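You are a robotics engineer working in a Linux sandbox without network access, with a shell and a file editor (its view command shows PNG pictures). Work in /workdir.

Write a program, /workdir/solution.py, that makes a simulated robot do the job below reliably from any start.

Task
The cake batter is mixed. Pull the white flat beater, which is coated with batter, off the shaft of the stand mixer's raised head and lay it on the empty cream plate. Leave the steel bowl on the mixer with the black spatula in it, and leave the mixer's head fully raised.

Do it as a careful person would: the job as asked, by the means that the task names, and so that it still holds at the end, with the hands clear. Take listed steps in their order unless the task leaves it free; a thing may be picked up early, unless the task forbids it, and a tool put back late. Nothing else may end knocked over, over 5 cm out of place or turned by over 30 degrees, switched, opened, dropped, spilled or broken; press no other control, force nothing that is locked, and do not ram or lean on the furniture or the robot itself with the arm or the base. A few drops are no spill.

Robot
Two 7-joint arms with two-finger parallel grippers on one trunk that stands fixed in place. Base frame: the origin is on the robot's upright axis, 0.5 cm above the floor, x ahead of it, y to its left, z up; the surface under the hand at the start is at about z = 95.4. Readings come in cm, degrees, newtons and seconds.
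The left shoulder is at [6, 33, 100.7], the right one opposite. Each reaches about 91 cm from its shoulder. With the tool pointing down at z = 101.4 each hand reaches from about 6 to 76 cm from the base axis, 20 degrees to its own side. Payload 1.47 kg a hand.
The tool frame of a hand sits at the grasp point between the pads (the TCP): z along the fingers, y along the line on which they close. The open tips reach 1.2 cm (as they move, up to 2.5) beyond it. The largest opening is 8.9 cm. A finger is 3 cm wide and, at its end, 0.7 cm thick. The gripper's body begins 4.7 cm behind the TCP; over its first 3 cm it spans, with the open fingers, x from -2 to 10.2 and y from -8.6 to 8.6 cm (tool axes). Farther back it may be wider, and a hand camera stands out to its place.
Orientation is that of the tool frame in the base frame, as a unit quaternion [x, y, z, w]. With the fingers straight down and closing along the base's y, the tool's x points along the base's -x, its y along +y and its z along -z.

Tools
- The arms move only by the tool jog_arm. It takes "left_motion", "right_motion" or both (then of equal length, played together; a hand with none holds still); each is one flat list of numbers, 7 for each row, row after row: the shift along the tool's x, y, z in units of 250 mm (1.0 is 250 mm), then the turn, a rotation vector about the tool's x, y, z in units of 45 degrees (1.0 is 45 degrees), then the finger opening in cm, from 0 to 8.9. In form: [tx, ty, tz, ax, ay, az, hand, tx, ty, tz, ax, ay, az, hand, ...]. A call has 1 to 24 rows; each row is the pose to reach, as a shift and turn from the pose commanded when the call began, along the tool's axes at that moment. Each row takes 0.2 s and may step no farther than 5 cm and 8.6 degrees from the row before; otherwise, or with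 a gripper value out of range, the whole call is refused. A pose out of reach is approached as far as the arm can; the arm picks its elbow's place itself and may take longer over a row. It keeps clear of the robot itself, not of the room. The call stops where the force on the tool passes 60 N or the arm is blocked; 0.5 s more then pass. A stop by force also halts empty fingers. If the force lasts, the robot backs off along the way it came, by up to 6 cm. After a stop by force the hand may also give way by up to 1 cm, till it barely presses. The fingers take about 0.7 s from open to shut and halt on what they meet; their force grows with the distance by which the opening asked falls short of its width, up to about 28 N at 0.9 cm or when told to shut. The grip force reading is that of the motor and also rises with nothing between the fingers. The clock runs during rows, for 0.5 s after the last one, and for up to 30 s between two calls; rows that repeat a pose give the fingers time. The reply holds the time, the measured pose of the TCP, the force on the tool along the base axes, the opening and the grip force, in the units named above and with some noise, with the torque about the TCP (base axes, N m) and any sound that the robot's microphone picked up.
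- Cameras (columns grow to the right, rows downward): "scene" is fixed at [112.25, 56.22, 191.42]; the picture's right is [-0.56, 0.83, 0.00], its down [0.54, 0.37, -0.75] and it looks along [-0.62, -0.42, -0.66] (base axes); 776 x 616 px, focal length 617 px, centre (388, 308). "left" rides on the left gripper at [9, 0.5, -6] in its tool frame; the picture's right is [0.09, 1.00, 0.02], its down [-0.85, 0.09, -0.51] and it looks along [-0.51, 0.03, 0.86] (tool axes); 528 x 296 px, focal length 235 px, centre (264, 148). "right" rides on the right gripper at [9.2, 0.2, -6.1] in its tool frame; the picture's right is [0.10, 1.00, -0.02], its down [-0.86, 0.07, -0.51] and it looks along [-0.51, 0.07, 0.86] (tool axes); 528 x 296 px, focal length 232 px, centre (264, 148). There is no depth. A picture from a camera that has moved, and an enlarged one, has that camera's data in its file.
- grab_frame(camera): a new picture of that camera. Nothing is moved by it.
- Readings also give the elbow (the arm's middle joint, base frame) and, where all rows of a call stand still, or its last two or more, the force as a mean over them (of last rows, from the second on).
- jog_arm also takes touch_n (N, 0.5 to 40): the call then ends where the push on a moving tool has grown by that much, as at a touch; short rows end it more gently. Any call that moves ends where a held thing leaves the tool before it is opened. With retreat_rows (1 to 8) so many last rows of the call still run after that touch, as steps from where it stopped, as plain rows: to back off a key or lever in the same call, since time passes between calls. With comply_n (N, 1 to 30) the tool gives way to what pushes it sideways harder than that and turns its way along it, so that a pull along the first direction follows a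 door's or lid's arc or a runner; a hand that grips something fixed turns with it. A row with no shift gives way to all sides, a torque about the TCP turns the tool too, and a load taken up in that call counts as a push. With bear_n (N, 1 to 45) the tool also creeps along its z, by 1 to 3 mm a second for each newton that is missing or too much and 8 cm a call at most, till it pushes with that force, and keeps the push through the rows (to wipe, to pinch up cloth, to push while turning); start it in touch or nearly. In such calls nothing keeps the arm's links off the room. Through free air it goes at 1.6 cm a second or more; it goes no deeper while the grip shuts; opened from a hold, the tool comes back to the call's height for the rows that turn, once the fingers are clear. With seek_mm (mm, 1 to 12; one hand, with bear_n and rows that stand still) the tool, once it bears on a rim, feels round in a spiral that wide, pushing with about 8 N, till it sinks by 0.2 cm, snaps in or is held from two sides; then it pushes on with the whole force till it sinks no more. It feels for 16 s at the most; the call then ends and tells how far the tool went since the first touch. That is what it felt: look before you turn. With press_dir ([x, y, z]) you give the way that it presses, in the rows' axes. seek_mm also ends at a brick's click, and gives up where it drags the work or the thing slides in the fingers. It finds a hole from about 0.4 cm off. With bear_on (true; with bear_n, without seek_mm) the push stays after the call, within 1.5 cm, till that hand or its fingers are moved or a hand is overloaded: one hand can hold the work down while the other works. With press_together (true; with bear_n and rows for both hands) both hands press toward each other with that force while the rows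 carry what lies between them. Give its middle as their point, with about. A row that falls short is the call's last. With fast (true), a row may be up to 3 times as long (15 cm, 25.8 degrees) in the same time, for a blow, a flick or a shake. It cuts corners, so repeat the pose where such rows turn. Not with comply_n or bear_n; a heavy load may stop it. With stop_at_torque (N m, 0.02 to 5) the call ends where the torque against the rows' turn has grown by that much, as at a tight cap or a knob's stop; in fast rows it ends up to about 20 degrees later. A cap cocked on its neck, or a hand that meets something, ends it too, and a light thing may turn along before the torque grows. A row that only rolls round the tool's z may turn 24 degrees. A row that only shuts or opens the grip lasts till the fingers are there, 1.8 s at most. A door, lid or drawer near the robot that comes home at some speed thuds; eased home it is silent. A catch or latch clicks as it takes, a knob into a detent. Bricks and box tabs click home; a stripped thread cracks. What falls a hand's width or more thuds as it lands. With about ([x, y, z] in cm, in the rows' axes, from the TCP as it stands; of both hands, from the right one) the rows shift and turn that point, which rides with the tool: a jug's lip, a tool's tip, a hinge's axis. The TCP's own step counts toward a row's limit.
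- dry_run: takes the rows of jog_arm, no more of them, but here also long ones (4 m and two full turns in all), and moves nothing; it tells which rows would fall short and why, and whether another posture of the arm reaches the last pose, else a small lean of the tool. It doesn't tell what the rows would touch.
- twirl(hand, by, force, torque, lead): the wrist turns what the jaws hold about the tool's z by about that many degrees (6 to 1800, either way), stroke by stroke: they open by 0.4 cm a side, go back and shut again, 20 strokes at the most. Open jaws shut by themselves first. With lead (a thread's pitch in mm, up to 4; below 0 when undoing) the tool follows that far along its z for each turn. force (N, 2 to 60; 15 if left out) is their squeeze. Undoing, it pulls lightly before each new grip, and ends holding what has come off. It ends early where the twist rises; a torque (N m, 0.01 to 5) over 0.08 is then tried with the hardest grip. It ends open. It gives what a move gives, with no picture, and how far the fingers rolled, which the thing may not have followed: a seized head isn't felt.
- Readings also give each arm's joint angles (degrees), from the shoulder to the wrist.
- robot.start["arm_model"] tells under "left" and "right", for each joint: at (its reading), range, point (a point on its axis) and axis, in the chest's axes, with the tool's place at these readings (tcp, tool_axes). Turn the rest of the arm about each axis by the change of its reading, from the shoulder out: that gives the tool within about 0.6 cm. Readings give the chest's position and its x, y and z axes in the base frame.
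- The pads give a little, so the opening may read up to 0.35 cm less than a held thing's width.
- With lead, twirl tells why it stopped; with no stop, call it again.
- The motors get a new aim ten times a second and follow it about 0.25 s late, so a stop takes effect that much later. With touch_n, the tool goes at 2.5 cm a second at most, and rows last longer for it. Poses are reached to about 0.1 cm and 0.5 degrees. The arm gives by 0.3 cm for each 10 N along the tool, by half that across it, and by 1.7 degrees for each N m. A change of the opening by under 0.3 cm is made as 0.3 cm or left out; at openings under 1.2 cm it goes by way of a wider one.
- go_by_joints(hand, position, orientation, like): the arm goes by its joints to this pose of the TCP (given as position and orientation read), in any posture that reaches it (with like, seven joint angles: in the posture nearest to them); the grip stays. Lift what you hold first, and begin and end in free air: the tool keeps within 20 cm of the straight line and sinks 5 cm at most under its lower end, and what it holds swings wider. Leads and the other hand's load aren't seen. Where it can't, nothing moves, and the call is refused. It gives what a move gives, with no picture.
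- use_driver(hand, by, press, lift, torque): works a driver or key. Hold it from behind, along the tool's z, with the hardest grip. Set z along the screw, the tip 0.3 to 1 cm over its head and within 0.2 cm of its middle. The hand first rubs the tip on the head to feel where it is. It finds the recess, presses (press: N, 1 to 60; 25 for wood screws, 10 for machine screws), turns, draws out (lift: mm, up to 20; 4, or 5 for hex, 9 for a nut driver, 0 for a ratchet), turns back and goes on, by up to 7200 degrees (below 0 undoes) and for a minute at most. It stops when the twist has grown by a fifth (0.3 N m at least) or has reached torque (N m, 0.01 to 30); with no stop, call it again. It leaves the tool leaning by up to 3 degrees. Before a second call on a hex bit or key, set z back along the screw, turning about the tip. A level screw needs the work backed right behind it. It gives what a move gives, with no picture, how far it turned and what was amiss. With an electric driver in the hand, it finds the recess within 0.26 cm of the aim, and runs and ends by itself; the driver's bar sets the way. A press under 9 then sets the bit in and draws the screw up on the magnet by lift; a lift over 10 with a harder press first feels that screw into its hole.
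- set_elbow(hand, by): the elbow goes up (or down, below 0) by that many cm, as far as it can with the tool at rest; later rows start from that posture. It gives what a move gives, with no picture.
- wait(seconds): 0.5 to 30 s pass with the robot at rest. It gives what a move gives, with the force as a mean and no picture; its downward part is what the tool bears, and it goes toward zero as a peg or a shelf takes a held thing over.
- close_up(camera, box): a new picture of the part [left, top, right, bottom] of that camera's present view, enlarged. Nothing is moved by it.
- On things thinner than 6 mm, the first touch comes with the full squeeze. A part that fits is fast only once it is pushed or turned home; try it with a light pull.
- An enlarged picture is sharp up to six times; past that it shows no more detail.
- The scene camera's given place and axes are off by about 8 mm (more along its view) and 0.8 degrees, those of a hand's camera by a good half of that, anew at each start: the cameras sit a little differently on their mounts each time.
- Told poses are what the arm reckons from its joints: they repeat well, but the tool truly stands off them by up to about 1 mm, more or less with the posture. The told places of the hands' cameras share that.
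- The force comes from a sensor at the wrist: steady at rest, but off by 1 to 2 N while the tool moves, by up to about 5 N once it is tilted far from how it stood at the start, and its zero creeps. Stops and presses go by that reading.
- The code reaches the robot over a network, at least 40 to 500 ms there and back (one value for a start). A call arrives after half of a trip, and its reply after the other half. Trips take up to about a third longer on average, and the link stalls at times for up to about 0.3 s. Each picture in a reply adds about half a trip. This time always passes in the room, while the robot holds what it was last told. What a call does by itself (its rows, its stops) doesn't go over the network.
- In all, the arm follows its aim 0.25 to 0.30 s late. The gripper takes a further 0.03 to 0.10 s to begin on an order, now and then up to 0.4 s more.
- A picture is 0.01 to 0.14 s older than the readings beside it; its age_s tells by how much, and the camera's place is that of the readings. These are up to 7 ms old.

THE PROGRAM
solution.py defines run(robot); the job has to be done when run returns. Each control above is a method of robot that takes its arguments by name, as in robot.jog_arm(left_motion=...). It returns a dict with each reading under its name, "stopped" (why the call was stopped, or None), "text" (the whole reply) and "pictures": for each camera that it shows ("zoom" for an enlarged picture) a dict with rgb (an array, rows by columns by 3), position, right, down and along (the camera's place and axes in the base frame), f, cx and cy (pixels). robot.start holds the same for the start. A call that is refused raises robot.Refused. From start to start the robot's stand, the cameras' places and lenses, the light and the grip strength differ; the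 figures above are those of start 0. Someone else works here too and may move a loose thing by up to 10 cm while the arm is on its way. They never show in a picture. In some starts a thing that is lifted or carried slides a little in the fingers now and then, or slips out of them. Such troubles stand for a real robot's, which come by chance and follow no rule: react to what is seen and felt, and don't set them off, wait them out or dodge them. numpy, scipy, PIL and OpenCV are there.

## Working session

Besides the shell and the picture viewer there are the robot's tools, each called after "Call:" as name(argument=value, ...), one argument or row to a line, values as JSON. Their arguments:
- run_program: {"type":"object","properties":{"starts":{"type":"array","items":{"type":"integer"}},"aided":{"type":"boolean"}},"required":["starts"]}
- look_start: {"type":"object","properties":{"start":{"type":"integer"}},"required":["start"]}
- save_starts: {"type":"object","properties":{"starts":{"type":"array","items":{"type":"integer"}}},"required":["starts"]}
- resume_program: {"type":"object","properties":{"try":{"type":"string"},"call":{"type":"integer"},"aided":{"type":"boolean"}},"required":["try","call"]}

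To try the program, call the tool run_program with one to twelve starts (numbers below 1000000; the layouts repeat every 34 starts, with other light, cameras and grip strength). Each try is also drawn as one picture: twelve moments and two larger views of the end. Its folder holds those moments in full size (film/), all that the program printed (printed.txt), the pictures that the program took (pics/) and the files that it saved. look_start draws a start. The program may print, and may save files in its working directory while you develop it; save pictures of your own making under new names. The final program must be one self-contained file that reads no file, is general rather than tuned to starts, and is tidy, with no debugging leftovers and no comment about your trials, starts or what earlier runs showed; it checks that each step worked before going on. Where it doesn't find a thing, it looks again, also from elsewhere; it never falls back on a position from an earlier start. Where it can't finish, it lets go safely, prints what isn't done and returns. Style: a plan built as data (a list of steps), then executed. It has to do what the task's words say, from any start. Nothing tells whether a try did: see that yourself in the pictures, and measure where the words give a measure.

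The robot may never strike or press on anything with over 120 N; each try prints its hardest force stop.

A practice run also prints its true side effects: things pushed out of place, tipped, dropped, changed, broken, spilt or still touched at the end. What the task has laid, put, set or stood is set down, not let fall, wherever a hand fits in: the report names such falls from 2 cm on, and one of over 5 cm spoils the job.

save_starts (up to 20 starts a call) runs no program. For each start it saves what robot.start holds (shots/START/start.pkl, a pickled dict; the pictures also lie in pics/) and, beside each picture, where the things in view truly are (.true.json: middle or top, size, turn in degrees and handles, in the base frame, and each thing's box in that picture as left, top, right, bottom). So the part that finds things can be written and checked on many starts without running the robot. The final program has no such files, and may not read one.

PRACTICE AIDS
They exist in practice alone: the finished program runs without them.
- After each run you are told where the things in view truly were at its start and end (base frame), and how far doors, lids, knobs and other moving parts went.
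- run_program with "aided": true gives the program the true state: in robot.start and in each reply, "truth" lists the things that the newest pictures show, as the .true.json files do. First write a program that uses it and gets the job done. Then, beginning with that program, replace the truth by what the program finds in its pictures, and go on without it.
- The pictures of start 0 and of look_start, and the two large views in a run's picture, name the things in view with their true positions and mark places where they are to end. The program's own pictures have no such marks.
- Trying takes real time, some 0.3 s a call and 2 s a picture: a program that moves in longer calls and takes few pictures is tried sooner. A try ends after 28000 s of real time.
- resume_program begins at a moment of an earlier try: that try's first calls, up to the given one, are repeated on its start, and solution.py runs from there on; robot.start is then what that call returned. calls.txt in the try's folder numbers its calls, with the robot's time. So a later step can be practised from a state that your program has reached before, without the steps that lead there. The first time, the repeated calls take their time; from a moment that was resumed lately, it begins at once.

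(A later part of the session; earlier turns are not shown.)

```bash
cd /workdir && cat src/25_vision.py src/30_arm.py src/40_plan.py
```

```text
# ---------------------------------------------------------------- seeing

class View:
    """A picture with its camera. Slack is how far (cm) what it shows may lie off by the camera's own error."""

    def __init__(self, picture, slack, correction=np.eye(4)):
        self.rgb, self.slack = picture["rgb"], slack
        self.f, self.centre = picture["f"], np.array([picture["cx"], picture["cy"]])
        axes = np.c_[picture["right"], picture["down"], picture["along"]]
        self.frame = correction @ pose(axes, picture["position"])
        self.fields = {}

    def project(self, points):
        local = apply(np.linalg.inv(self.frame), points)
        return self.centre + self.f * local[..., :2] / np.maximum(local[..., 2:], 1)

    def edges(self, blur):
        """Each pixel's edge direction as a vector at twice its angle, about 1 long on a clear edge."""
        level = int(round(2 * np.log2(max(blur, 0.7))))
        if level not in self.fields:
            blur = 2 ** (level / 2)
            fine = max(0.8, 0.35 * blur)
            tones = np.log(self.rgb.astype(np.float32) + 25) @ TONE_MIX
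            tones = cv2.GaussianBlur(tones, (0, 0), fine)
            dx, dy = (cv2.Sobel(tones, -1, *order) / 8 for order in ((1, 0), (0, 1)))
            tensor = np.stack([(dx * dx - dy * dy).sum(2), (2 * dx * dy).sum(2), (dx * dx + dy * dy).sum(2)], 2)
            near = cv2.GaussianBlur(tensor, (0, 0), blur)
            wide = cv2.GaussianBlur(tensor[..., 2], (0, 0), 2 * blur + 1)
            floor = 0.02 ** 2 / (fine * blur)
            self.fields[level] = near[..., :2] / np.sqrt((near[..., 2] + floor) * (2 * wide + floor))[..., None]
        return self.fields[level]

    def sample(self, field, local):
        """A field's values where points of the camera's frame appear."""
        depth = np.where(local[..., 2:] > 1, local[..., 2:], 1e-3)
        where = np.clip(self.centre - 0.5 + self.f * local[..., :2] / depth, -9, 9999).astype(np.float32)
        return cv2.remap(field, where, None, cv2.INTER_LINEAR)

    def match(self, outline, frames, scales, tolerance):
        """How well the outline lies on the picture's edges, in each of the frames: about 1 at best, 0 by chance."""
        local = (np.linalg.inv(self.frame) @ frames).astype(np.float32)
        field = self.edges(tolerance * self.f / max(np.median(length(local[:, :3, 3])), 5))
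        axes = local[:, :3, :3].transpose(0, 2, 1)
        scales = np.reshape(scales, (-1, 1, 1)).astype(np.float32)
        points = scales * (outline[:, :3] @ axes) + local[:, None, :3, 3]
        normals = np.cross(points, outline[:, 3:6] @ axes)
        normals /= length(normals)[..., None] + 1e-6
        side = np.sign(np.sum(normals * (outline[:, 6:9] @ axes), -1, keepdims=True))
        found = self.sample(field, points + side * scales * outline[:, 9:] * normals)
        a, b = normals[..., 0], normals[..., 1]
        return np.mean((found[..., 0] * (a * a - b * b) + found[..., 1] * 2 * a * b) / (a * a + b * b + 1e-6), 1)


def climb(score, guess, spread, tolerances):
    """The parameters near a guess that score best, by sampling ever closer round the best samples."""
    mean, shape = np.array(guess, float), np.diag(np.square(spread))
    for tolerance in tolerances:
        for _ in range(8):
            samples = RANDOM.multivariate_normal(mean, shape, 30 * len(mean), method="eigh")
            best = samples[np.argsort(-score(samples, tolerance))[:len(samples) // 6]]
            shape = 0.35 * shape + 0.65 * (best - mean).T @ (best - mean) / len(best)
            mean = best.mean(0)
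        shape *= 3
    return mean


def fit(outline, views, frame, scale, spread, tolerances, about=None):
    """Fit an outline to the views; gives its frame, its scale and its match in each view.

    Spread is the doubt about the guess: shifts along and turns about some axes (its own if none), and scale.
    """
    free, about = np.flatnonzero(spread), frame if about is None else about
    within = np.linalg.inv(about) @ frame

    def placed(samples):
        change = np.zeros((len(samples), 7))
        change[:, free] = samples[:, :len(free)]
        motion = pose(Rotation.from_rotvec(change[:, 3:6], degrees=True).as_matrix(), change[:, :3])
        return about @ motion @ within, scale + change[:, 6]

    def matches(samples, tolerance):
        frames, scales = placed(samples)
        errors = samples[:, len(free):].reshape(len(samples), -1, 2)
        return np.array([view.match(outline, shifted(frames, view.slack * errors[:, k] @ view.frame[:3, :2].T), scales, tolerance)
                         for k, view in enumerate(views)])

    def score(samples, tolerance):
        return matches(samples, tolerance).sum(0) - 0.015 * np.sum(samples[:, len(free):] ** 2, 1)

    spread = np.r_[np.take(spread, free), np.full(2 * len(views), 0.7)]
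    best = climb(score, np.zeros(len(spread)), spread, tolerances)[None]
    frames, scales = placed(best)
    return frames[0], scales[0], matches(best, tolerances[-1])[:, 0]


def best_fit(outline, views, guesses, spread, tolerances, about=None):
    fits = [fit(outline, views, frame, scale, spread, tolerances, about) for frame, scale in guesses]
    return max(fits, key=lambda found: found[2].sum())


def search(outline, views, low, high, variants, count=4, step=1.5):
    """The likeliest frames and scales of an outline in a region, out of some (axes, scale) variants."""
    grid = np.stack(np.meshgrid(*(np.arange(a, b + step, step) for a, b in zip(low, high)), indexing="ij"), -1)
    parts = np.array_split(grid.reshape(-1, 3), grid.size // 6000 + 1)
    totals = np.zeros((len(variants),) + grid.shape[:3])
    for total, (axes, scale) in zip(totals, variants):
        for view in views:
            found = [view.match(outline, pose(np.tile(axes, (len(part), 1, 1)), part), scale, 0.4 * step) for part in parts]
            total += ndimage.maximum_filter(np.concatenate(found).reshape(total.shape), 1 + 2 * round(view.slack / step))
    best = totals.max(0)
    peaks = np.argwhere(best == ndimage.maximum_filter(best, 5))
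    peaks = [tuple(peak) for peak in peaks[np.argsort(-best[tuple(peaks.T)])[:count]]]
    chosen = [variants[np.argmax(totals[(slice(None),) + peak])] for peak in peaks]
    return [(pose(axes, grid[peak]), scale) for peak, (axes, scale) in zip(peaks, chosen)]


# ---------------------------------------------------------------- arms

def gripper_balls(opening):
    """Balls (x, y, z, radius) that cover a gripper and its camera, in the tool frame."""
    half, ahead = opening / 2, 1.3 * (1 - (opening / FULL_OPENING) ** 2)
    balls = [(0, 0, -27, 5.2), (0, 0, -22, 4.8), (0, 0, -17, 4.2), (0, 0, -13, 4.2), (-4.7, 0, -10.3, 2.3),
             (5, 0, -10.5, 1.2), (7.5, 0, -9, 1.2), (9.8, 0, -7.2, 2.1)]
    for side in (-1, 1):
        balls += [(0, 4 * side, -16, 1.8), (0, 2 * side, -10, 3.4), (0, 2.6 * side, -7, 2.6),
                  (0, side * (0.75 * half + 3.6), ahead - 6.4, 1.7), (0, side * (half + 1.3), ahead - 3.2, 1.5)]
        balls += [(x, side * (half + 0.4), ahead + z, 0.7) for x in (-0.8, 0.8) for z in (0.5, -1.2)]
    return np.array(balls, float)


class Arm:
    """Kinematics of one arm, for many postures at once."""

    def __init__(self, start, hand):
        model = start["arm_model"][hand]
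        chest = pose(np.transpose(start["chest axes"]), start["chest position"])
        self.zero = np.array(model["at"])
        self.low, self.high = np.transpose(model["range"]) + [[4], [-4]]
        self.points = apply(chest, model["point"])
        self.axes = unit(model["axis"] @ chest[:3, :3].T)
        self.tool = chest @ pose(Rotation.from_matrix(np.transpose(model["tool_axes"])).as_matrix(), model["tcp"])

    def forward(self, joints):
        """Tool poses, and a point on each joint's axis and its direction."""
        frame, points, axes = pose(np.tile(np.eye(3), (len(joints), 1, 1))), [], []
        for point, axis, angle in zip(self.points, self.axes, (joints - self.zero).T):
            points.append(apply(frame, point))
            axes.append(frame[:, :3, :3] @ axis)
            rotation = turn(axis, angle)
            frame = frame @ pose(rotation, point - rotation @ point)
        return frame @ self.tool, np.stack(points, 1), np.stack(axes, 1)

    def solve(self, targets, seeds, rounds=50):
        """Postures near the seeds for the target poses, and which of them get there."""
        joints = np.array(seeds, float)
        targets = np.broadcast_to(targets, (len(joints), 4, 4))
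        todo = np.arange(len(joints))
        for _ in range(rounds):
            if not len(todo):
                break
            tool, points, axes = self.forward(joints[todo])
            twist = Rotation.from_matrix(targets[todo, :3, :3] @ tool[:, :3, :3].transpose(0, 2, 1)).as_rotvec()
            miss = np.c_[targets[todo, :3, 3] - tool[:, :3, 3], 20 * twist]
            size = length(miss)
            miss *= np.minimum(1, 10 / np.maximum(size, 1e-9))[:, None]
            slope = np.concatenate([np.cross(axes, tool[:, None, :3, 3] - points), 20 * axes], 2)
            for _ in range(2):
                step = (slope @ np.linalg.solve(slope.transpose(0, 2, 1) @ slope + np.eye(6), miss[..., None]))[..., 0]
                slope[((joints[todo] <= self.low) & (step < 0)) | ((joints[todo] >= self.high) & (step > 0))] = 0
            step *= np.minimum(1, 0.4 / np.maximum(np.abs(step).max(1), 1e-9))[:, None]
            joints[todo] = np.clip(joints[todo] + np.degrees(step), self.low, self.high)
            todo = todo[size > 0.03]
        return joints, ~np.isin(np.arange(len(joints)), todo)

    def random_postures(self, count):
        return RANDOM.uniform(self.low, self.high, (count, 7)) * [0.6, 0.7, 0.6, 0.8, 1, 0.8, 1] + [0, 0, 0, 20, 0, 0, 0]

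    def balls(self, joints, carried):
        """Centres and radii of balls that cover the arm and what its tool frame carries."""
        tool, points, axes = self.forward(joints)
        shoulder, upper, elbow, wrist = (points[:, i] for i in (1, 2, 3, 5))
        forearm = axes[:, 4] * np.sign(np.sum(axes[:, 4] * (wrist - elbow), 1))[:, None]
        centres = [shoulder + k * (upper - shoulder) for k in (0, 0.3, 0.6, 0.85)] + [elbow]
        centres += [shoulder + 6 * axes[:, 1], elbow - 6 * axes[:, 3], wrist - 29 * forearm - 4 * axes[:, 3]]
        centres += [wrist - k * forearm for k in (28, 21, 14, 7, 0)] + [wrist + 5 * axes[:, 5]]
        centres = np.concatenate([np.stack(centres, 1), apply(tool, carried[:, :3])], 1)
        return centres, np.r_[LINK_RADII, carried[:, 3]]


# ---------------------------------------------------------------- free space

def box(frame, low, high, rounding=0.0):
    """Signed distance to a box with rounded edges."""
    inverse, middle, half = np.linalg.inv(frame), np.add(low, high) / 2, np.subtract(high, low) / 2

    def distance(points):
        out = np.abs(apply(inverse, points) - middle) - (half - rounding)
        return length(np.maximum(out, 0)) + np.minimum(out.max(-1), 0) - rounding
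    return distance


def rod(a, b, radius):
    """Signed distance to a rod with round ends."""
    a, along = np.asarray(a, float), np.subtract(b, a)
    return lambda p: length(p - a - np.clip((p - a) @ along / (along @ along), 0, 1)[..., None] * along) - radius


def drum(a, b, radius):
    """Signed distance to a cylinder with flat ends."""
    middle, axis, half = np.add(a, b) / 2, unit(np.subtract(b, a)), length(np.subtract(b, a)) / 2

    def distance(points):
        along = (points - middle) @ axis
        out = np.stack([length(points - middle - along[..., None] * axis) - radius, np.abs(along) - half], -1)
        return length(np.maximum(out, 0)) + np.minimum(out.max(-1), 0)
    return distance


def cluster(centres, radii):
    """Signed distance to a set of balls."""
    def distance(points):
        squares = np.sum(points ** 2, -1)[..., None] - 2 * points @ centres.T + np.sum(centres ** 2, -1)
        return (np.sqrt(np.maximum(squares, 0)) - radii).min(-1)
    return distance


def gap(obstacles, centres, radii):
    return np.min([(distance(centres) - radii).min(-1) for distance in obstacles], 0)


TRUNK = [rod((-9, 0, 74), (-9, 0, 150), 4.5), rod((-8, -5, 153), (-8, 5, 153), 9),
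         box(pose(), (-16, -45, 60), (16, 45, 78))]


class Space:
    """The postures that one arm can take among some obstacles, and ways between them."""

    def __init__(self, arm, carried, obstacles):
        self.arm, self.carried, self.obstacles = arm, carried, obstacles + TRUNK

    def clearance(self, joints):
        centres, radii = self.arm.balls(np.atleast_2d(joints), self.carried)
        hand = len(LINK_RADII)
        foot = rod(centres[0, 0], centres[0, 0] - 27 * Z, 7)(centres[:, hand - 2:]) - radii[hand - 2:]
        own = length(centres[:, hand:, None] - centres[:, None, :8]) - radii[hand:, None] - radii[:8]
        return np.min([gap(self.obstacles, centres, radii), foot.min(1), own.min((1, 2))], 0)

    def is_open(self, a, b, margin):
        """Whether the straight way keeps the margin, which may shrink toward a tight end."""
        count = int(np.abs(b - a).sum() / 3) + 3
        room = self.clearance(span(a, b, count))
        ramp = 0.15 * np.arange(count)
        return np.all(room > np.minimum(margin, np.minimum(room[0] + ramp, room[-1] + ramp[::-1]) - 0.3))

    def choose(self, routes, costs, near, margin, tries=24):
        """The best of several routes of tool poses: its index and its postures, or None.

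        A route begins with its hardest pose, and the arm must get from each pose to the next without turning over.
        """
        routes = np.asarray(routes)
        index = np.repeat(np.arange(len(routes)), tries)
        seeds = self.arm.random_postures(len(index))
        seeds[::tries] = near
        chain, room = seeds[:, None], np.full(len(index), 8.0)
        for k in range(routes.shape[1]):
            joints, good = self.arm.solve(routes[index, k], chain[:, -1])
            good &= (joints[:, 3] > STRAIGHT_ELBOW) & ((np.abs(joints - chain[:, -1]).max(1) < 60) | (k == 0))
            if good.any():
                room[good] = np.minimum(room[good], self.clearance(joints[good]))
                good &= room > margin
            if not good.any():
                return None
            index, room, chain = index[good], room[good], np.concatenate([chain, joints[:, None]], 1)[good]
        elbow_height = self.arm.forward(chain[:, 1])[1][:, 3, 2]
        total = np.broadcast_to(costs, len(routes))[index] + self.strain(chain[:, 1:], near).max(1) - 4 * elbow_height
        best = np.argmin(total + 150 / (room - margin + 0.5))
        return index[best], chain[best, 1:]

    def strain(self, joints, near):
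        """How awkward postures are: far from a given one, stretched, or close to the joints' limits."""
        to_limit = np.minimum(joints - self.arm.low, self.arm.high - joints)
        cramp = np.maximum(25 - to_limit, 0).sum(-1) + np.maximum(STRAIGHT_ELBOW + 25 - joints[..., 3], 0)
        return 0.5 * np.abs(joints - near) @ JOINT_WEIGHTS + 3 * cramp

    def way(self, start, goal, margin):
        """Postures that lead from start to goal by straight joint moves: the shortest way on a random map, or None."""
        if self.is_open(start, goal, margin):
            return [start, goal]
        vias = span(start, goal, 900) + RANDOM.normal(size=(900, 7)) * RANDOM.uniform(4, 45, (900, 1))
        vias = RANDOM.permutation(np.clip(vias, self.arm.low, self.arm.high))
        nodes = np.vstack([start, goal, vias[self.clearance(vias) > margin][:120]])
        places = self.arm.forward(nodes)[0][:, :3, 3]
        costs = length(places[:, None] - places) + 0.3 * np.abs(nodes[:, None] - nodes) @ JOINT_WEIGHTS + 5
        is_open = cache(lambda a, b: self.is_open(nodes[a], nodes[b], margin))
        for _ in range(500):
            onward = dijkstra(costs, indices=1, return_predecessors=True)[1]
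            if onward[0] < 0:
                break
            route = [0]
            while route[-1] != 1:
                route.append(onward[route[-1]])
            blocked = [leg for leg in zip(route, route[1:]) if not is_open(*leg)]
            if not blocked:
                return list(nodes[route])
            for a, b in blocked:
                costs[a, b] = costs[b, a] = np.inf
        return None

    def hops(self, a, b, longest):
        """A straight joint move, cut into pieces in which the tool goes nearly straight too."""
        track = self.arm.forward(span(a, b, 13))[0][:, :3, 3]
        sinks = min(track[0, 2], track[-1, 2]) - track[:, 2].min()
        if np.abs(b - a).max() < 30 and sinks < 2 and length(np.diff(track, axis=0)).sum() < longest:
            return [b]
        return self.hops(a, (a + b) / 2, longest) + self.hops((a + b) / 2, b, longest)
```

```bash
cd /workdir && cat src/50_things.py src/60_robot.py
```

```text
# ---------------------------------------------------------------- the things

class Thing:
    """Something that was found: its frame, and its size against the drawings above."""

    def __init__(self, frame, scale):
        self.frame, self.scale = frame, scale

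    def at(self, *point):
        return apply(self.frame, self.scale * np.array(point, float))

    def moved(self, motion):
        return type(self)(motion @ self.frame, self.scale)


class Beater(Thing):
    """Origin at the sleeve's mouth, x across the blade's plane, y up the shaft."""

    def middle(self):
        return self.at(0, -7.4, 0)

    def tip(self):
        return self.at(0, -14.5, 0)

    def balls(self):
        rim = resampled(BLADE_RIM + SHOULDERS, 1.2)[0]
        inside = [(0, a, b) for a in (-7, -9, -11, -12.5) for b in (-3, -1, 1, 3)]
        centres = np.vstack([rim, inside, span((0, -0.8, 0), (0, -5, 0), 5)])
        radii = np.r_[np.full(len(centres) - 5, 0.6), np.ones(5)]
        return np.c_[apply(self.frame, self.scale * centres), self.scale * radii]

    def grasp(self, roll, pitch):
        """A tool pose on the sleeve, camera over the blade: rolled round it from square on, and pitched to its mouth."""
        z = turn(Y, roll) @ turn(Z, pitch) @ X
        return self.frame @ pose(tool_axes(z, -Y), -GRIP_BELOW_MOUTH * self.scale * Y - GRIP_AHEAD * z)

    def swung(self, angle):
        """The beater in a tool's frame, after it has pivoted between the pads, away from the camera."""
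        return self.moved(pivot(GRIP_AHEAD * Z, turn(Y, -angle)))


class Head(Thing):
    """Origin at the mouth of the seated beater's sleeve, y up the shaft, z toward the nose."""

    def sunk(self, angle):
        return self.moved(pivot(self.at(0, 1, -15.4), turn(self.frame[:3, 0], angle)))

    def body(self):
        s = self.scale
        return [box(self.frame, s * np.array((-5.9, 4.6, -23)), s * np.array((5.9, 15.4, 7.7)), 2.5),
                drum(self.at(0, 1.6, 1.55), self.at(0, 5, 1.55), 3.7 * s),
                drum(self.at(0, 2.6, 1.55), self.at(0, 5, 1.55), 4.9 * s), rod(self.at(0, -1.2, 0), self.at(0, 2, 0), 0.6)]

    def press(self, swing, tilt):
        """A tool pose with the edge of the shut fingertips on the nose."""
        axes = tool_axes(turn(Z, swing) @ turn(Y, tilt) @ X, Z)
        return self.frame @ pose(axes, self.scale * np.array((0, 11.3, 7.6)) + axes @ (1.5, 0, -2.5))


class Mixer(Thing):
    """Origin at the mouth of the seated beater's sleeve, y level toward the column, z up."""

    def __init__(self, frame, scale):
        super().__init__(frame, scale)
        self.head = Head(frame @ RAISED_HEAD, scale)
        self.seated = Beater(frame @ SEATED_BEATER, scale)
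        self.across, self.up_shaft, self.to_nose = self.head.frame[:3, :3].T
        self.counter = self.at(0, 0, -33.9)[2]

    def block(self, low, high):
        return box(self.frame, self.scale * np.array(low), self.scale * np.array(high))

    def stand(self):
        """Column, foot, bowl and spatula."""
        return [self.block((-5.5, 3.5, -34), (5.5, 18, -8.5)), self.block((-10.7, -17, -34), (10.7, 21, -30)),
                drum(self.at(0, -7.7, -34), self.at(0, -7.7, -12), 11.2 * self.scale),
                rod(self.at(-2.9, -14, -16.6), self.at(-5.8, -21.8, -4.8), 1.3)]

    def surroundings(self):
        """Room left for whatever else stands on the counter: behind the mixer, beyond it and past the board."""
        return [self.block((-18, 26, -34), (90, 90, 12)), self.block((20, -8, -34), (90, 90, -16)),
                self.block((-32, -160, -34), (90, -76, -12))]

    def worktop(self, height):
        return self.block((-32, -200, -130), (120, 200, -33.9 + height))


class Plate(Thing):
    """Origin at the middle of the rim."""

    def gap(self, frame, balls):
        """How high some balls in a frame are over the dish, or over the utensils that may lie round it."""
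        centres = apply(frame, balls[:, :3]) - self.frame[:3, 3]
        surface = np.interp(length(centres[..., :2]) / self.scale, (5.5, 10.4, 12, 14), (-1.5, 0, 0, 4.5))
        return np.min(centres[..., 2] - self.scale * surface - balls[:, 3], -1)


# ---------------------------------------------------------------- the robot

class Trouble(Exception):
    """A step did not work."""


class Refusal(Trouble):
    """A move was not made, because the robot or the planner saw no way to make it."""


class Link:
    """Makes the robot's calls and keeps its latest readings."""

    def __init__(self, robot):
        self.robot, self.readings = robot, dict(robot.start)

    def call(self, control, **arguments):
        try:
            reply = getattr(self.robot, control)(**arguments)
        except self.robot.Refused as refusal:
            raise Refusal(f"{control} was refused: {refusal}") from None
        self.readings.update(reply)
        return reply


class Camera:
    def __init__(self, link, name, slack):
        self.link, self.name, self.slack, self.fix = link, name, slack, np.eye(4)

    def view(self, picture):
        return View(picture, self.slack, self.fix)

    def picture(self):
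        return self.link.call("grab_frame", camera=self.name)["pictures"][self.name]

    def look(self, at=None, radius=0):
        """A new view: the whole picture, or a close-up of a ball round a point if that is in sight."""
        whole = self.view(self.picture())
        if at is None:
            return whole
        size, middle = np.array(whole.rgb.shape[1::-1]), whole.project(at)
        half = np.abs(whole.project(at + radius * np.vstack([np.eye(3), -np.eye(3)])) - middle).max() * size / size[1]
        if np.any(middle < 0) or np.any(middle > size) or half[1] > 0.4 * size[1]:
            return whole
        middle = np.clip(middle, half, size - half)
        reply = self.link.call("close_up", camera=self.name, box=[int(v) for v in (*(middle - half), *(middle + half))])
        return self.view(reply["pictures"]["zoom"])


class SceneCamera(Camera):
    def __init__(self, link):
        super().__init__(link, "scene", 1.5)

    def align(self, outline, frame, scale):
        """Correct the camera's told place by an outline whose place the hand cameras have found."""
        view = View(self.picture(), 0)
        seen, _, match = best_fit(outline, [view], [(frame, scale)] * 4, (1.5, 1.5, 1.5, 0, 0, 0.8, 0), (1.5, 0.6, 0.25),
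                                  pose(view.frame[:3, :3], frame[:3, 3]))
        if match[0] > 0.45:
            self.fix, self.slack = frame @ np.linalg.inv(seen), 0.5


class Hand(Camera):
    """An arm with its gripper and camera. In a tight place it keeps the poses that lead out again."""

    def __init__(self, link, name):
        super().__init__(link, name, 0.6)
        self.arm, self.opening, self.held, self.way_out = Arm(link.readings, name), FULL_OPENING, None, []
        self.mount = View(link.robot.start["pictures"][name], 0, np.linalg.inv(self.pose))
        self.finger_views = [self.mount]

    def reading(self, what):
        return np.array(self.link.readings[f"{self.name}_{what}"], float)

    @property
    def pose(self):
        return pose(Rotation.from_quat(self.reading("orientation")).as_matrix(), self.reading("position"))

    @property
    def joints(self):
        return self.reading("joint angles")

    def carried(self):
        return np.vstack([gripper_balls(self.reading("gripper_width"))] + ([self.held.balls()] if self.held else []))

    def shape(self, postures=None):
        """The arm as an obstacle, as it stands or in some postures."""
        centres, radii = self.arm.balls(self.joints[None] if postures is None else postures, self.carried())
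        return cluster(centres.reshape(-1, 3), np.tile(radii, len(centres)))

    def view(self, picture):
        return View(picture, self.slack, self.pose @ self.fix @ np.linalg.inv(self.pose))

    def calibrate(self):
        """Find where the camera truly sits from where it sees the open fingers."""
        self.finger_views = self.finger_views[-3:] + [View(self.picture(), 0, np.linalg.inv(self.pose))]
        guesses = [(pose(place=k * self.mount.frame[:3, 2]), 1) for k in (-1.5, -0.7, 0, 0.7, 1.5)]
        seen, _, match = best_fit(FINGERS_OUTLINE, self.finger_views, guesses, (0.3, 0.3, 0.3, 0, 0, 0, 0), (0.2, 0.1, 0.05))
        if match.max() > 0.3:
            self.fix, self.slack = np.linalg.inv(seen), 0.2

    def vantages(self, eyes, target):
        """Tool poses that put the camera at one of the eyes, facing the target, either way up."""
        poses = []
        for eye in eyes:
            along = unit(np.subtract(target, eye))
            right = unit(np.cross(along, Z))
            rolled = np.c_[right, np.cross(along, right), along] @ turn(Z, (-30, 0, 30, 150, 180, 210))
            poses += list(pose(rolled, eye) @ np.linalg.inv(self.mount.frame))
        return np.array(poses)

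    def is_empty(self):
        return self.reading("gripper_width") < 0.3

    def act(self, control, **arguments):
        reply = self.link.call(control, **arguments)
        if self.held and self.is_empty():
            self.held = None
            raise Trouble("the beater slipped out of the fingers")
        return reply

    def rows(self, shifts, turns=(0, 0, 0), **options):
        """One jog; shifts and turns are in the tool's axes."""
        shifts = np.array(shifts, float)
        table = np.c_[shifts / 25, np.broadcast_to(turns, shifts.shape) / 45, np.full(len(shifts), self.opening)]
        return self.act("jog_arm", **{f"{self.name}_motion": table.ravel().tolist()}, **options)

    def glide(self, target, step=2.0, **options):
        """Go straight to a pose; tells whether something stopped the hand."""
        for _ in range(6):
            change = np.linalg.inv(self.pose) @ target
            twist = Rotation.from_matrix(change[:3, :3]).as_rotvec(degrees=True)
            count = int(max(length(change[:3, 3]) / step, length(twist) / min(7, 5 * step))) + 1
            shares = np.arange(1, min(count, 24) + 1)[:, None] / count
            if self.rows(shares * change[:3, 3], shares * twist, **options)["stopped"]:
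                return True
            if count <= 24:
                break
        return False

    def reach(self, target, step=2.0, **options):
        if self.glide(target, step, **options) or length(self.pose[:3, 3] - target[:3, 3]) > 1:
            raise Trouble(f"the {self.name} hand did not get where it was sent")

    def nudge(self, by, tilt=0):
        """Shift the commanded pose a little (base axes) and tilt it about the pads, then rest; gives the force."""
        shares = np.array((0.5, 1, 1, 1, 1))[:, None]
        self.rows(shares * (by @ self.pose[:3, :3]), shares * tilt * Y, about=[0, 0, 1])
        return self.reading("contact_force")

    def settle(self):
        """Rest a moment; gives the force on the tool."""
        self.act("wait", seconds=0.5)
        return self.reading("contact_force")

    def set_fingers(self, opening):
        if opening != self.opening:
            self.opening = opening
            self.rows(np.zeros((3, 3)))

    def withdraw(self):
        while self.way_out:
            self.glide(self.way_out.pop(0), 1.2)

    def travel(self, space, goal):
        """Go to a posture along a free way, in short hops so that the arm keeps to that way."""
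        for margin in (3, 2.5, 2, 2, 1.5, 1):
            way = space.way(self.joints, goal, margin)
            if way and all(self.hop(hop) for leg in zip(way, way[1:]) for hop in space.hops(*leg, 18 if self.held else 40)):
                return
        raise Refusal(f"the {self.name} arm found no free way")

    def hop(self, joints):
        """Go to a nearby posture; tells whether the arm took that one, and not another with the same tool pose."""
        tool = self.arm.forward(joints[None])[0][0]
        try:
            stopped = self.act("go_by_joints", hand=self.name, position=tool[:3, 3].tolist(), like=joints.tolist(),
                               orientation=Rotation.from_matrix(tool[:3, :3]).as_quat().tolist())["stopped"]
        except Refusal:
            stopped = self.glide(tool)
        if stopped:
            raise Trouble(f"the {self.name} arm met something")
        return np.abs(self.joints - joints).max() < 20
```

```bash
cd /workdir && cat src/70_job.py
```

```text
# ---------------------------------------------------------------- the job

class Job:
    """What is known of the room, and the steps of the job."""

    def __init__(self, robot):
        self.link = Link(robot)
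        self.scene, self.left, self.right = SceneCamera(self.link), Hand(self.link, "left"), Hand(self.link, "right")
        self.taker = self.right
        self.mixer = self.head = self.plate = self.beater = None
        self.grip = self.grip_postures = self.grasp = self.rest = self.laying = None
        self.stage = "unseen"

    def state(self):
        return "held" if self.taker.held else self.stage

    # ---- moving about

    def other(self, hand):
        return self.left if hand is self.right else self.right

    def room(self, clutter=7):
        """The obstacles that stand still, with things up to some height lying anywhere on the counter."""
        if self.mixer is None:
            return [box(pose(), (25, -200, 0), (200, 200, 108)), box(pose(), (42, -200, 0), (200, 200, 152))]
        return self.head.body() + self.mixer.stand() + self.mixer.surroundings() + [self.mixer.worktop(clutter)]

    def space(self, hand):
        obstacles = self.room() + [self.other(hand).shape()]
        if self.beater and not self.taker.held:
            balls = self.beater.balls()
            obstacles.append(cluster(balls[:, :3], balls[:, 3]))
        return Space(hand.arm, hand.carried(), obstacles)

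    def travel(self, hand, goal):
        hand.withdraw()
        hand.travel(self.space(hand), goal)

    def face(self, hand, target, eyes):
        """Bring a hand's camera to one of the eyes, the first ones being the better, if there is a way."""
        hand.set_fingers(FULL_OPENING)
        poses = hand.vantages(eyes, target)
        costs = np.repeat(15 * np.arange(len(eyes)), len(poses) // len(eyes))
        choice = self.space(hand).choose(poses[:, None], costs, hand.joints, 2.5)
        if choice:
            with suppress(Refusal):
                self.travel(hand, choice[1][0])
        hand.settle()

    def overlook(self, hand, target, bearing=0):
        """Bring a hand's camera over a place on the counter, from its shoulder's side."""
        home = unit((hand.arm.points[0] - target) * (1, 1, 0))
        self.face(hand, target, [target + far * turn(Z, bearing + aside) @ home + up * Z
                                 for far in (24, 34, 44, 56) for aside, up in ((0, 30), (15, 40), (-15, 40))])

    def back_off(self):
        """Take the hands off the mixer and out of tight places."""
        with suppress(Trouble):
            if self.taker.way_out and not self.taker.held:
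                self.taker.set_fingers(3)
        for hand in (self.taker, self.other(self.taker)):
            with suppress(Trouble):
                hand.withdraw()
        if self.stage != "off":
            self.stage = "unseen"

    # ---- finding things

    def find_mixer(self):
        headings = [(turn(Z, heading), 0.96) for heading in (-8, 8, 24)]
        cameras = (self.left, self.right, self.scene)
        for height, aside in ((134, 0), (145, 8), (126, -8)):
            for hand, y in ((self.right, -18), (self.left, 24)):
                self.face(hand, (62, 15 + aside, 118), [(x, y + aside, height + up) for x in (24, 28, 20) for up in (0, 5)])
                hand.calibrate()
            views = [camera.look() for camera in cameras]
            guesses = search(mixer_outline(2.5), views, (40, -10, 105), (92, 50, 145), headings, 6)
            frame, scale, _ = best_fit(mixer_outline(1), views, guesses, (1, 1, 1, 0, 0, 6, 0.05), (1, 0.5, 0.25))
            views = [camera.look(Mixer(frame, scale).at(0, -6, -6), 13) for camera in cameras]
            frame, scale, match = best_fit(mixer_outline(0.6), views, [(frame, scale)] * 3,
                                           (0.4, 0.4, 0.4, 0, 0, 2, 0.015), (0.3, 0.15, 0.1))
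            if match.mean() > 0.33:
                self.mixer = Mixer(frame, scale)
                self.head, self.beater = self.mixer.head, self.mixer.seated
                return
        raise Trouble("the mixer was not found")

    def spot_plate(self, cameras):
        """Look for the plate's rim in front of the mixer; tells whether it was seen."""
        views, (x, y, _) = [camera.look() for camera in cameras], self.mixer.at(3, -44, 0)
        if self.plate:
            heights, sizes, spread = (self.plate.frame[2, 3],), (self.plate.scale,), (1, 1, 0, 0, 0, 0, 0)
        else:
            heights, sizes = self.mixer.counter + np.array((2, 4)), self.mixer.scale * np.array((0.95, 1.05))
            spread = (1, 1, 0.6, 0, 0, 0, 0.03)
        guesses = search(plate_outline(2), views, (x - 30, y - 30, heights[0]), (x + 30, y + 24, heights[-1]),
                         [(np.eye(3), size) for size in sizes])
        frame, scale, match = best_fit(plate_outline(1), views, guesses, spread, (1, 0.5, 0.25))
        seen = match.max() > 0.5 if self.plate else np.sort(match)[-2] > 0.55
        if seen:
            self.plate = Plate(frame, scale)
        return seen

    def find_plate(self):
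        self.plate = None
        for aside, bearing in ((0, 0), (-12, 25), (12, -25)):
            self.overlook(self.right, self.mixer.at(3, aside - 44, -31), bearing)
            self.right.calibrate()
            if aside:
                self.overlook(self.left, self.mixer.at(3, aside - 44, -31))
            if self.spot_plate((self.left, self.right, self.scene)):
                rim = hoop(apply(np.linalg.inv(self.mixer.frame), self.plate.frame[:3, 3]), PLATE_RADIUS * self.plate.scale, X, Y)
                self.scene.align(np.vstack([mixer_outline(1), edge(rim / self.mixer.scale, 1)]), self.mixer.frame, self.mixer.scale)
                return
        raise Trouble("the plate was not found")

    def plate_has_moved(self):
        """Look at the plate again, with the free hand's camera too if the others don't show it."""
        before, free = self.plate.frame[:3, 3], self.other(self.taker)
        for bearing in (None, 0, 25, -25):
            if bearing is not None:
                self.overlook(free, before, bearing)
            if self.spot_plate((self.taker, free, self.scene)):
                return length(self.plate.frame[:3, 3] - before) > 1.2
        raise Trouble("the plate was lost from sight")

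    def measure_beater(self, views, spread, least=0.25):
        guesses = [(self.beater.frame, self.beater.scale)] * 3
        frame, scale, match = best_fit(beater_outline(0.5), views, guesses, spread, (0.8 * spread[0], 0.2, 0.1))
        if match.mean() < least:
            raise Trouble("the beater is not where it was expected")
        return Beater(frame, scale)

    def measure_held(self):
        """See how the beater sits in the fingers: it may have pivoted or slid between the pads."""
        hand, held = self.taker, self.taker.held
        views = [hand.look(), self.scene.look(apply(hand.pose, held.middle()), 14)]
        pinch = hand.pose @ pose(tool_axes(Y, held.frame[:3, 1]), GRIP_AHEAD * Z)
        fits = [fit(beater_outline(0.7), views, hand.pose @ held.swung(swing).frame, held.scale,
                    (0.4, 0.4, 0.03, 4, 0, 6, 0), (0.5, 0.25, 0.12), pinch) for swing in (0, 0, -12, 12, 25, 40, 55, 70, 85)]
        frame, scale, match = fits[np.argmax([found[2].sum() + 0.08 * (k < 2) for k, found in enumerate(fits)])]
        if match.mean() > 0.2:
            hand.held = Beater(np.linalg.inv(hand.pose) @ frame, scale)

    # ---- taking the beater off

    def lift(self):
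        return self.mixer.frame[:3, :3] @ (0, -2, 6)

    def choose_grip(self):
        """The right hand takes the beater if it can; the farther the plate, the more the hand has to lean over it."""
        for hand, rolls, pitches in ((self.right, range(24, 55, 6), (-6, 0, 6, 12)), (self.left, (18, 24, 30), (LEVER_PITCH,))):
            grips, routes = list(product(rolls, pitches)), []
            for grip in grips:
                grasp = self.beater.grasp(*grip)
                off = shifted(grasp, -PULL_LENGTH * self.mixer.up_shaft)
                routes.append([grasp, backed(grasp, 7), backed(grasp, 15), backed(grasp, 7), off, shifted(off, self.lift())])
            distance = length(self.plate.frame[:3, 3] - hand.arm.points[1])
            best = np.interp(distance, (70, 84), (27, 45)), np.interp(distance, (76, 86), (6, -4))
            space = Space(hand.arm, gripper_balls(APPROACH_OPENING), self.room())
            choice = space.choose(routes, 8 * np.abs(np.subtract(grips, best)).sum(1), hand.joints, 0.8)
            if choice:
                self.taker, self.grip, self.grip_postures = hand, grips[choice[0]], choice[1]
                self.stage = "for both hands" if hand is self.right else "for one hand"
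                return
        raise Trouble("the beater is out of reach")

    def steady_head(self):
        hand, mixer = self.left, self.mixer
        hand.set_fingers(0)
        leans = list(product((-30, -15, 0, 15, 30), (9, 16, 24, 32)))
        routes = [[shifted(mixer.head.press(*lean), k * mixer.to_nose) for k in (3.5, 6)] for lean in leans]
        space = Space(hand.arm, hand.carried(), self.room() + [self.taker.shape(self.grip_postures[:5])])
        choice = space.choose(routes, [abs(swing) + abs(tilt - 24) for swing, tilt in leans], hand.joints, 1.0)
        if choice is None:
            raise Trouble("the mixer's head is out of reach")
        over = routes[choice[0]][0]
        self.travel(hand, choice[1][1])
        self.measure_beater([self.scene.look(self.beater.middle(), 12)], (0.3, 0, 0, 0, 0, 0, 0), 0.2)
        hand.way_out = [over, backed(over, 14)]
        hand.reach(over)
        rest = hand.settle()
        if not hand.glide(shifted(over, -5 * mixer.to_nose), 0.25, touch_n=5):
            raise Trouble("the fingers did not meet the mixer's head")
        wanted = rest + STEADY_FORCE * unit(mixer.to_nose - 0.2 * mixer.up_shaft)
        lacking = wanted - hand.reading("contact_force")
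        for _ in range(8):
            lacking = wanted - hand.nudge(-lacking / ARM_STIFFNESS)
            if lacking @ mixer.to_nose < 3:
                return
        if lacking @ mixer.to_nose > STEADY_FORCE / 2:
            raise Trouble("the mixer's head gives way")

    def reach_sleeve(self):
        """Bring the open fingers round the sleeve, looking at it twice on the way."""
        hand, views = self.taker, []
        hand.set_fingers(FULL_OPENING)
        self.travel(hand, self.grip_postures[2])
        hand.settle()
        hand.calibrate()
        hand.opening = APPROACH_OPENING
        for back in (5.5, 4.5):
            views.append(hand.look())
            self.beater = self.measure_beater(views, (0.4, 0.4, 0.4, 0, 2, 0, 0))
            hand.way_out.insert(0, hand.pose)
            hand.reach(backed(self.beater.grasp(*self.grip), back))
            hand.settle()
        if hand.glide(self.beater.grasp(*self.grip), 0.4, touch_n=6):
            raise Trouble("the fingers met something beside the sleeve")
        self.rest = hand.settle()

    def feel_for_hub(self):
        hand = self.taker
        hand.opening = 3
        hand.reach(backed(hand.pose, 0.5), 0.3)
        if not hand.glide(shifted(hand.pose, 2.8 * self.mixer.up_shaft), 0.12, touch_n=2.5):
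            raise Trouble("the fingers did not meet the hub")
        hand.nudge(-0.15 * self.mixer.up_shaft)

    def grip_sleeve(self):
        hand = self.taker
        hand.set_fingers(0)
        self.grasp = hand.pose
        if abs(hand.reading("gripper_width") - 2 * self.beater.scale) > 0.4:
            raise Trouble("the fingers did not close on the sleeve")

    def draw(self, by, tilt=0):
        """Draw the gripped sleeve a little down the shaft, giving way sideways; tells the pull and how far it has come."""
        hand, up = self.taker, self.mixer.up_shaft
        load = hand.reading("contact_force") - self.rest
        side = load - (load @ up) * up - SIDE_FORCE[hand.name] * self.mixer.across
        load = hand.nudge(side / (1.5 * ARM_STIFFNESS) - by * up, tilt) - self.rest
        if hand.is_empty():
            raise Trouble("the fingers slid off the sleeve")
        return load @ up, (apply(self.grasp, Z) - apply(hand.pose, Z)) @ up

    def give_up_pull(self):
        """Push the beater home again, so that it can be let go."""
        for _ in range(4):
            self.taker.nudge(apply(self.grasp, Z) - apply(self.taker.pose, Z) + (self.taker.reading("contact_force") - self.rest) / ARM_STIFFNESS)
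        raise Trouble("the beater did not come off")

    def lever(self):
        """Rock the fingers on the hub's edge, which unseats the beater with no more pull than the head bears."""
        pull = gone = angle = 0
        for mark in (0.6, 0.8, 1.0, 1.2):
            while gone < mark and angle < 25 and length(self.taker.reading("moment")) < 3:
                pull, gone = self.draw((LONE_PULL - pull) / 20, 0.9)
                angle += 0.9
            for _ in range(4):
                if gone > 1 and pull < 3:
                    return
                pull, gone = self.draw((LONE_PULL - pull) / 20, -1.5)
                angle -= 1.5

    def pull(self):
        limit, way = (STEADIED_PULL, PULL_LENGTH) if self.taker is self.right else (LONE_PULL + 1, PULL_LENGTH + 1.5)
        pull, gone = self.draw(0.15)
        for _ in range(45):
            if gone > way - 0.3 or pull > limit:
                break
            pull, gone = self.draw(0.15 if gone < 1.5 else way - gone)
        if pull > 2 or gone < 2:
            self.give_up_pull()
        self.taker.held, self.taker.way_out, self.stage = self.beater.moved(np.linalg.inv(self.grasp)), [], "off"

    def release_head(self):
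        self.other(self.taker).withdraw()

    def lift_clear(self):
        self.taker.reach(shifted(self.taker.pose, self.lift()), 0.5, touch_n=8)

    # ---- laying it on the plate

    def layings(self, held):
        """Tool poses in which the beater lies about flat and just meets the plate, and how poor each of them is."""
        middle = self.plate.frame[:3, 3]
        inward = unit((self.taker.arm.points[0] - middle) * (1, 1, 0))
        heading, nod, bank, short = np.transpose(list(product(range(0, 360, 15), (0, 6), (-24, -12, 0, 12, 24), (0, 1.5, 3))))
        axes = turn(Z, heading) @ turn(X, nod) @ turn(Y, bank + 90 * np.sign(held.frame[2, 0]))
        tools = pose(axes, middle + np.outer(short, inward)) @ np.linalg.inv(pose(held.frame[:3, :3], held.middle()))
        sink = np.minimum(self.plate.gap(tools, held.balls()), self.plate.gap(tools, gripper_balls(2 * held.scale + 1)))
        fall = np.maximum(0.4 * self.plate.scale - sink, 0)
        kept = (tools[:, :3, 2] @ inward < 0.3) & (fall < 3.5)
        return shifted(tools, np.outer(-sink, Z))[kept], (60 * fall + 40 * short)[kept]

    def carry(self):
        """Hover over the plate. A beater that hangs askew is to meet it tip first and pivot back as the hand sinks."""
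        hand, held = self.taker, self.taker.held
        space = Space(hand.arm, hand.carried()[:3], self.room(6))
        swung = np.degrees(np.arctan2(-held.frame[2, 1], -held.frame[0, 1]))
        for back in (swung - min(swung, 20), swung - 30, swung):
            tools, costs = self.layings(held.swung(-back))
            arc = [held.swung(-back).tip() - held.swung(-back * k).tip() for k in (0, 0.33, 0.67, 1)]
            for batch in np.array_split(np.argsort(costs), len(costs) // 80 + 1)[:len(costs)]:
                paths = tools[batch, None] @ pose(np.tile(np.eye(3), (4, 1, 1)), arc)
                routes = np.stack([paths[:, -1], paths[:, 0], shifted(paths[:, 0], HOVER * Z)], 1)
                choice = space.choose(routes, costs[batch], hand.joints, 1.0, 10)
                if choice:
                    self.laying = paths[choice[0]]
                    self.travel(hand, choice[1][2])
                    return
        raise Trouble("the plate is out of reach")

    def make_way(self):
        """Where the left hand carries, the right one leaves the room over the plate to it."""
        if self.taker is self.left:
            middle = self.plate.frame[:3, 3]
            self.face(self.right, middle, [(x, middle[1] - 28, middle[2] + up) for x in (36, 30) for up in (34, 42)])

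    def line_up(self):
        for _ in range(4):
            self.taker.settle()
            before = self.taker.held.middle()
            self.measure_held()
            if not self.plate_has_moved() and length(self.taker.held.middle() - before) < 1:
                return
            self.carry()

    def lay(self):
        hand, end = self.taker, self.laying[-1]
        hand.way_out = [hand.pose]
        for tool in self.laying:
            if length(tool[:3, 3] + 2 * Z - hand.pose[:3, 3]) > 1:
                hand.glide(shifted(tool, 2 * Z), 0.5, touch_n=6)
        if not hand.glide(shifted(end, -3 * Z), 0.25, touch_n=4) or hand.pose[2, 3] > end[2, 3] + 3:
            raise Trouble("the plate was not felt where it was seen")
        if self.plate_has_moved():
            raise Trouble("the plate was moved")
        self.beater, hand.held = hand.held.moved(hand.pose), None
        hand.opening = hand.reading("gripper_width") + 1
        hand.nudge(0.25 * Z)
        hand.way_out = [backed(hand.pose, 4), shifted(backed(hand.pose, 8), 8 * Z)]
        hand.withdraw()

    def check_beater(self):
        self.overlook(self.taker, self.plate.frame[:3, 3])
        self.plate_has_moved()
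        views = [camera.look(self.beater.middle(), 13) for camera in (self.taker, self.scene)]
        self.beater = self.measure_beater(views, (1, 1, 1, 8, 8, 8, 0), 0.35)
        off = self.beater.middle() - self.plate.frame[:3, 3]
        if length(off[:2]) > 4.5 * self.plate.scale or abs(off[2]) > 2.5:
            raise Trouble("the beater does not lie on the plate")
        self.stage = "done"


Step = namedtuple("Step", "name action")

PLANS = {
    "unseen": [
        Step("find the mixer", Job.find_mixer),
        Step("find the plate", Job.find_plate),
        Step("choose a grip", Job.choose_grip),
    ],
    "for both hands": [
        Step("steady the mixer's head", Job.steady_head),
        Step("reach for the beater's sleeve", Job.reach_sleeve),
        Step("grip the sleeve", Job.grip_sleeve),
        Step("pull the beater off", Job.pull),
        Step("let go of the head", Job.release_head),
        Step("lift the beater clear", Job.lift_clear),
    ],
    "for one hand": [
        Step("reach for the beater's sleeve", Job.reach_sleeve),
        Step("feel for the hub", Job.feel_for_hub),
        Step("grip the sleeve", Job.grip_sleeve),
        Step("ease the beater out of its seat", Job.lever),
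        Step("pull the beater off", Job.pull),
        Step("lift the beater clear", Job.lift_clear),
    ],
    "held": [
        Step("see how the beater is held", Job.measure_held),
        Step("make way", Job.make_way),
        Step("carry the beater to the plate", Job.carry),
        Step("line it up", Job.line_up),
        Step("lay it on the plate", Job.lay),
    ],
    "off": [
        Step("see that it lies there", Job.check_beater),
    ],
}


def run(robot):
    job, setbacks = Job(robot), 0
    while job.state() in PLANS and setbacks < ATTEMPTS:
        for step in PLANS[job.state()]:
            try:
                step.action(job)
            except Trouble as trouble:
                print(f"could not {step.name}: {trouble}")
                setbacks += 1
                job.back_off()
                break
    if job.state() != "done":
        print("not done:", job.state())
```

```bash
cd /workdir; cat dev/env.py; cat dev/sum.sh; ls runs | tail -30; ls dev
```

```text
import glob,sys
for f in sorted(glob.glob('/workdir/src/*.py')): exec(compile(open(f).read(),f,'exec'))
_keep=dict(globals())
exec(open('/workdir/dev/lib.py').read())
globals().update(_keep)
sys.path.insert(0,'/workdir/dev'); from tab import load,ALL; from mont import mont; from PIL import Image
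np.set_printoptions(precision=2,suppress=True,linewidth=160)
def rect(c,o,ex,ey,xr,yr,px=30,grid=1):
    xs=np.arange(xr[0],xr[1],1/px); ys=np.arange(yr[1],yr[0],-1/px)
    P=o+xs[None,:,None]*ex+ys[:,None,None]*ey; uv=(proj(c,P)-0.5).astype(np.float32)
    im=cv2.remap(c['rgb'],uv[...,0],uv[...,1],cv2.INTER_LINEAR); g=im.copy()
    for x in range(int(xr[0]),int(xr[1])+1):
        if x%grid==0: cv2.line(g,(int((x-xr[0])*px),0),(int((x-xr[0])*px),9999),(255,0,0) if x%(5*grid)==0 else (0,0,255),1)
    for y in range(int(yr[0]),int(yr[1])+1):
        if y%grid==0: cv2.line(g,(0,int((yr[1]-y)*px)),(9999,int((yr[1]-y)*px)),(255,0,0) if y%(5*grid)==0 else (0,0,255),1)
    im=cv2.addWeighted(im,.7,g,.3,0)
    for x in range(int(xr[0]),int(xr[1])+1):
        if x%grid==0: cv2.putText(im,str(x),(int((x-xr[0])*px),im.shape[0]-4),0,0.35,(255,255,0))
    for y in range(int(yr[0]),int(yr[1])+1):
        if y%grid==0: cv2.putText(im,str(y),(0,int((yr[1]-y)*px)),0,0.35,(255,255,0))
    return Image.fromarray(im)
def draw(v,out,F,s,im=None,col=(255,0,0),k=1):
    if im is None: im=cv2.resize(v.rgb,None,fx=k,fy=k,interpolation=cv2.INTER_CUBIC)
    P=apply(F,s*out[:,:3]); n=unit(np.cross(P-v.frame[:3,3],out[:,3:6]@F[:3,:3].T)); sd=np.sign(np.sum(n*(out[:,6:9]@F[:3,:3].T),1,keepdims=True))
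    for q in v.project(P+sd*n*s*out[:,9:])*k: cv2.circle(im,tuple(int(x) for x in np.clip(q,-99,9999)),1,col,-1)
    return im
def mkview(d):
    v=View.__new__(View); v.__dict__.update(d); v.fields={}; return v
def fits(run,who=None):
    out=[]
    for d in sorted(glob.glob(f'/workdir/runs/{run}')):
        try: L=pickle.load(open(d+'/fits.pkl','rb'))
        except Exception: continue
        for f in L:
            if who is None or who in f['who']:
                f['run']=d.split('/')[-1]; f['views']=[mkview(v) for v in f['views']]; out.append(f)
    return out
def tool(r,h='right'): return pose(Rotation.from_quat(r[h+'_orientation']).as_matrix(),r[h+'_position'])
def drawballs(v,C,R,k=2,col=(255,0,0),im=None):
    if im is None: im=cv2.resize(v.rgb,None,fx=k,fy=k,interpolation=cv2.INTER_CUBIC)
    for c,r in zip(C,R):
        d=(c-v.frame[:3,3])@v.frame[:3,2]
        if d>3: cv2.circle(im,tuple(int(x) for x in v.project(c)*k),int(r*v.f/d*k),col,1)
    return im
class Dummy:
    class Refused(Exception): pass
def truejob(s):
    r=Dummy(); r.start,T=load(s); j=Job(r)
    c,M,u,sc=truth_frame(T)
    j.mixer=Mixer(pose(M,c+7.5*sc*u),sc); j.beater=j.mixer.seated
    p=T['cream side plate']; j.plate=Plate(pose(place=[*p['centre'][:2],p['foot_top_z'][1]]),p['size'][0]/21)
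    return j,T
#!/bin/sh
# usage: sum.sh 013
for d in /workdir/runs/$1*; do echo "== $d"; grep -E "FIT|TROUBLE|JUMP|heard|REFUSED|cpu .* \(|slid|leaves|left the" $d/dev_log.txt | grep -v "FIT calibrate" | uniq | cut -c1-${2:-170}; cat $d/printed.txt; done
035_start2
035_start36
036_start138
036_start172
036_start2
036_start36
039_start204
039_start205
039_start207
039_start208
039_start209
039_start210
039_start211
039_start212
039_start213
039_start214
039_start215
039_start216
040_start217
040_start218
040_start219
040_start220
040_start221
040_start222
040_start223
040_start238
040_start239
040_start240
040_start241
040_start242
e1.py
e2.py
e3.py
e4.py
e5.py
env.py
jumps.py
kin.py
last.py
lg.sh
lib.py
m1.png
mont.py
once.py
res.py
shaft.py
slips.py
sum.sh
t.py
tab.py
wrap.py
y1.py
y2.py
y3.py
y4.py
y5.py
```

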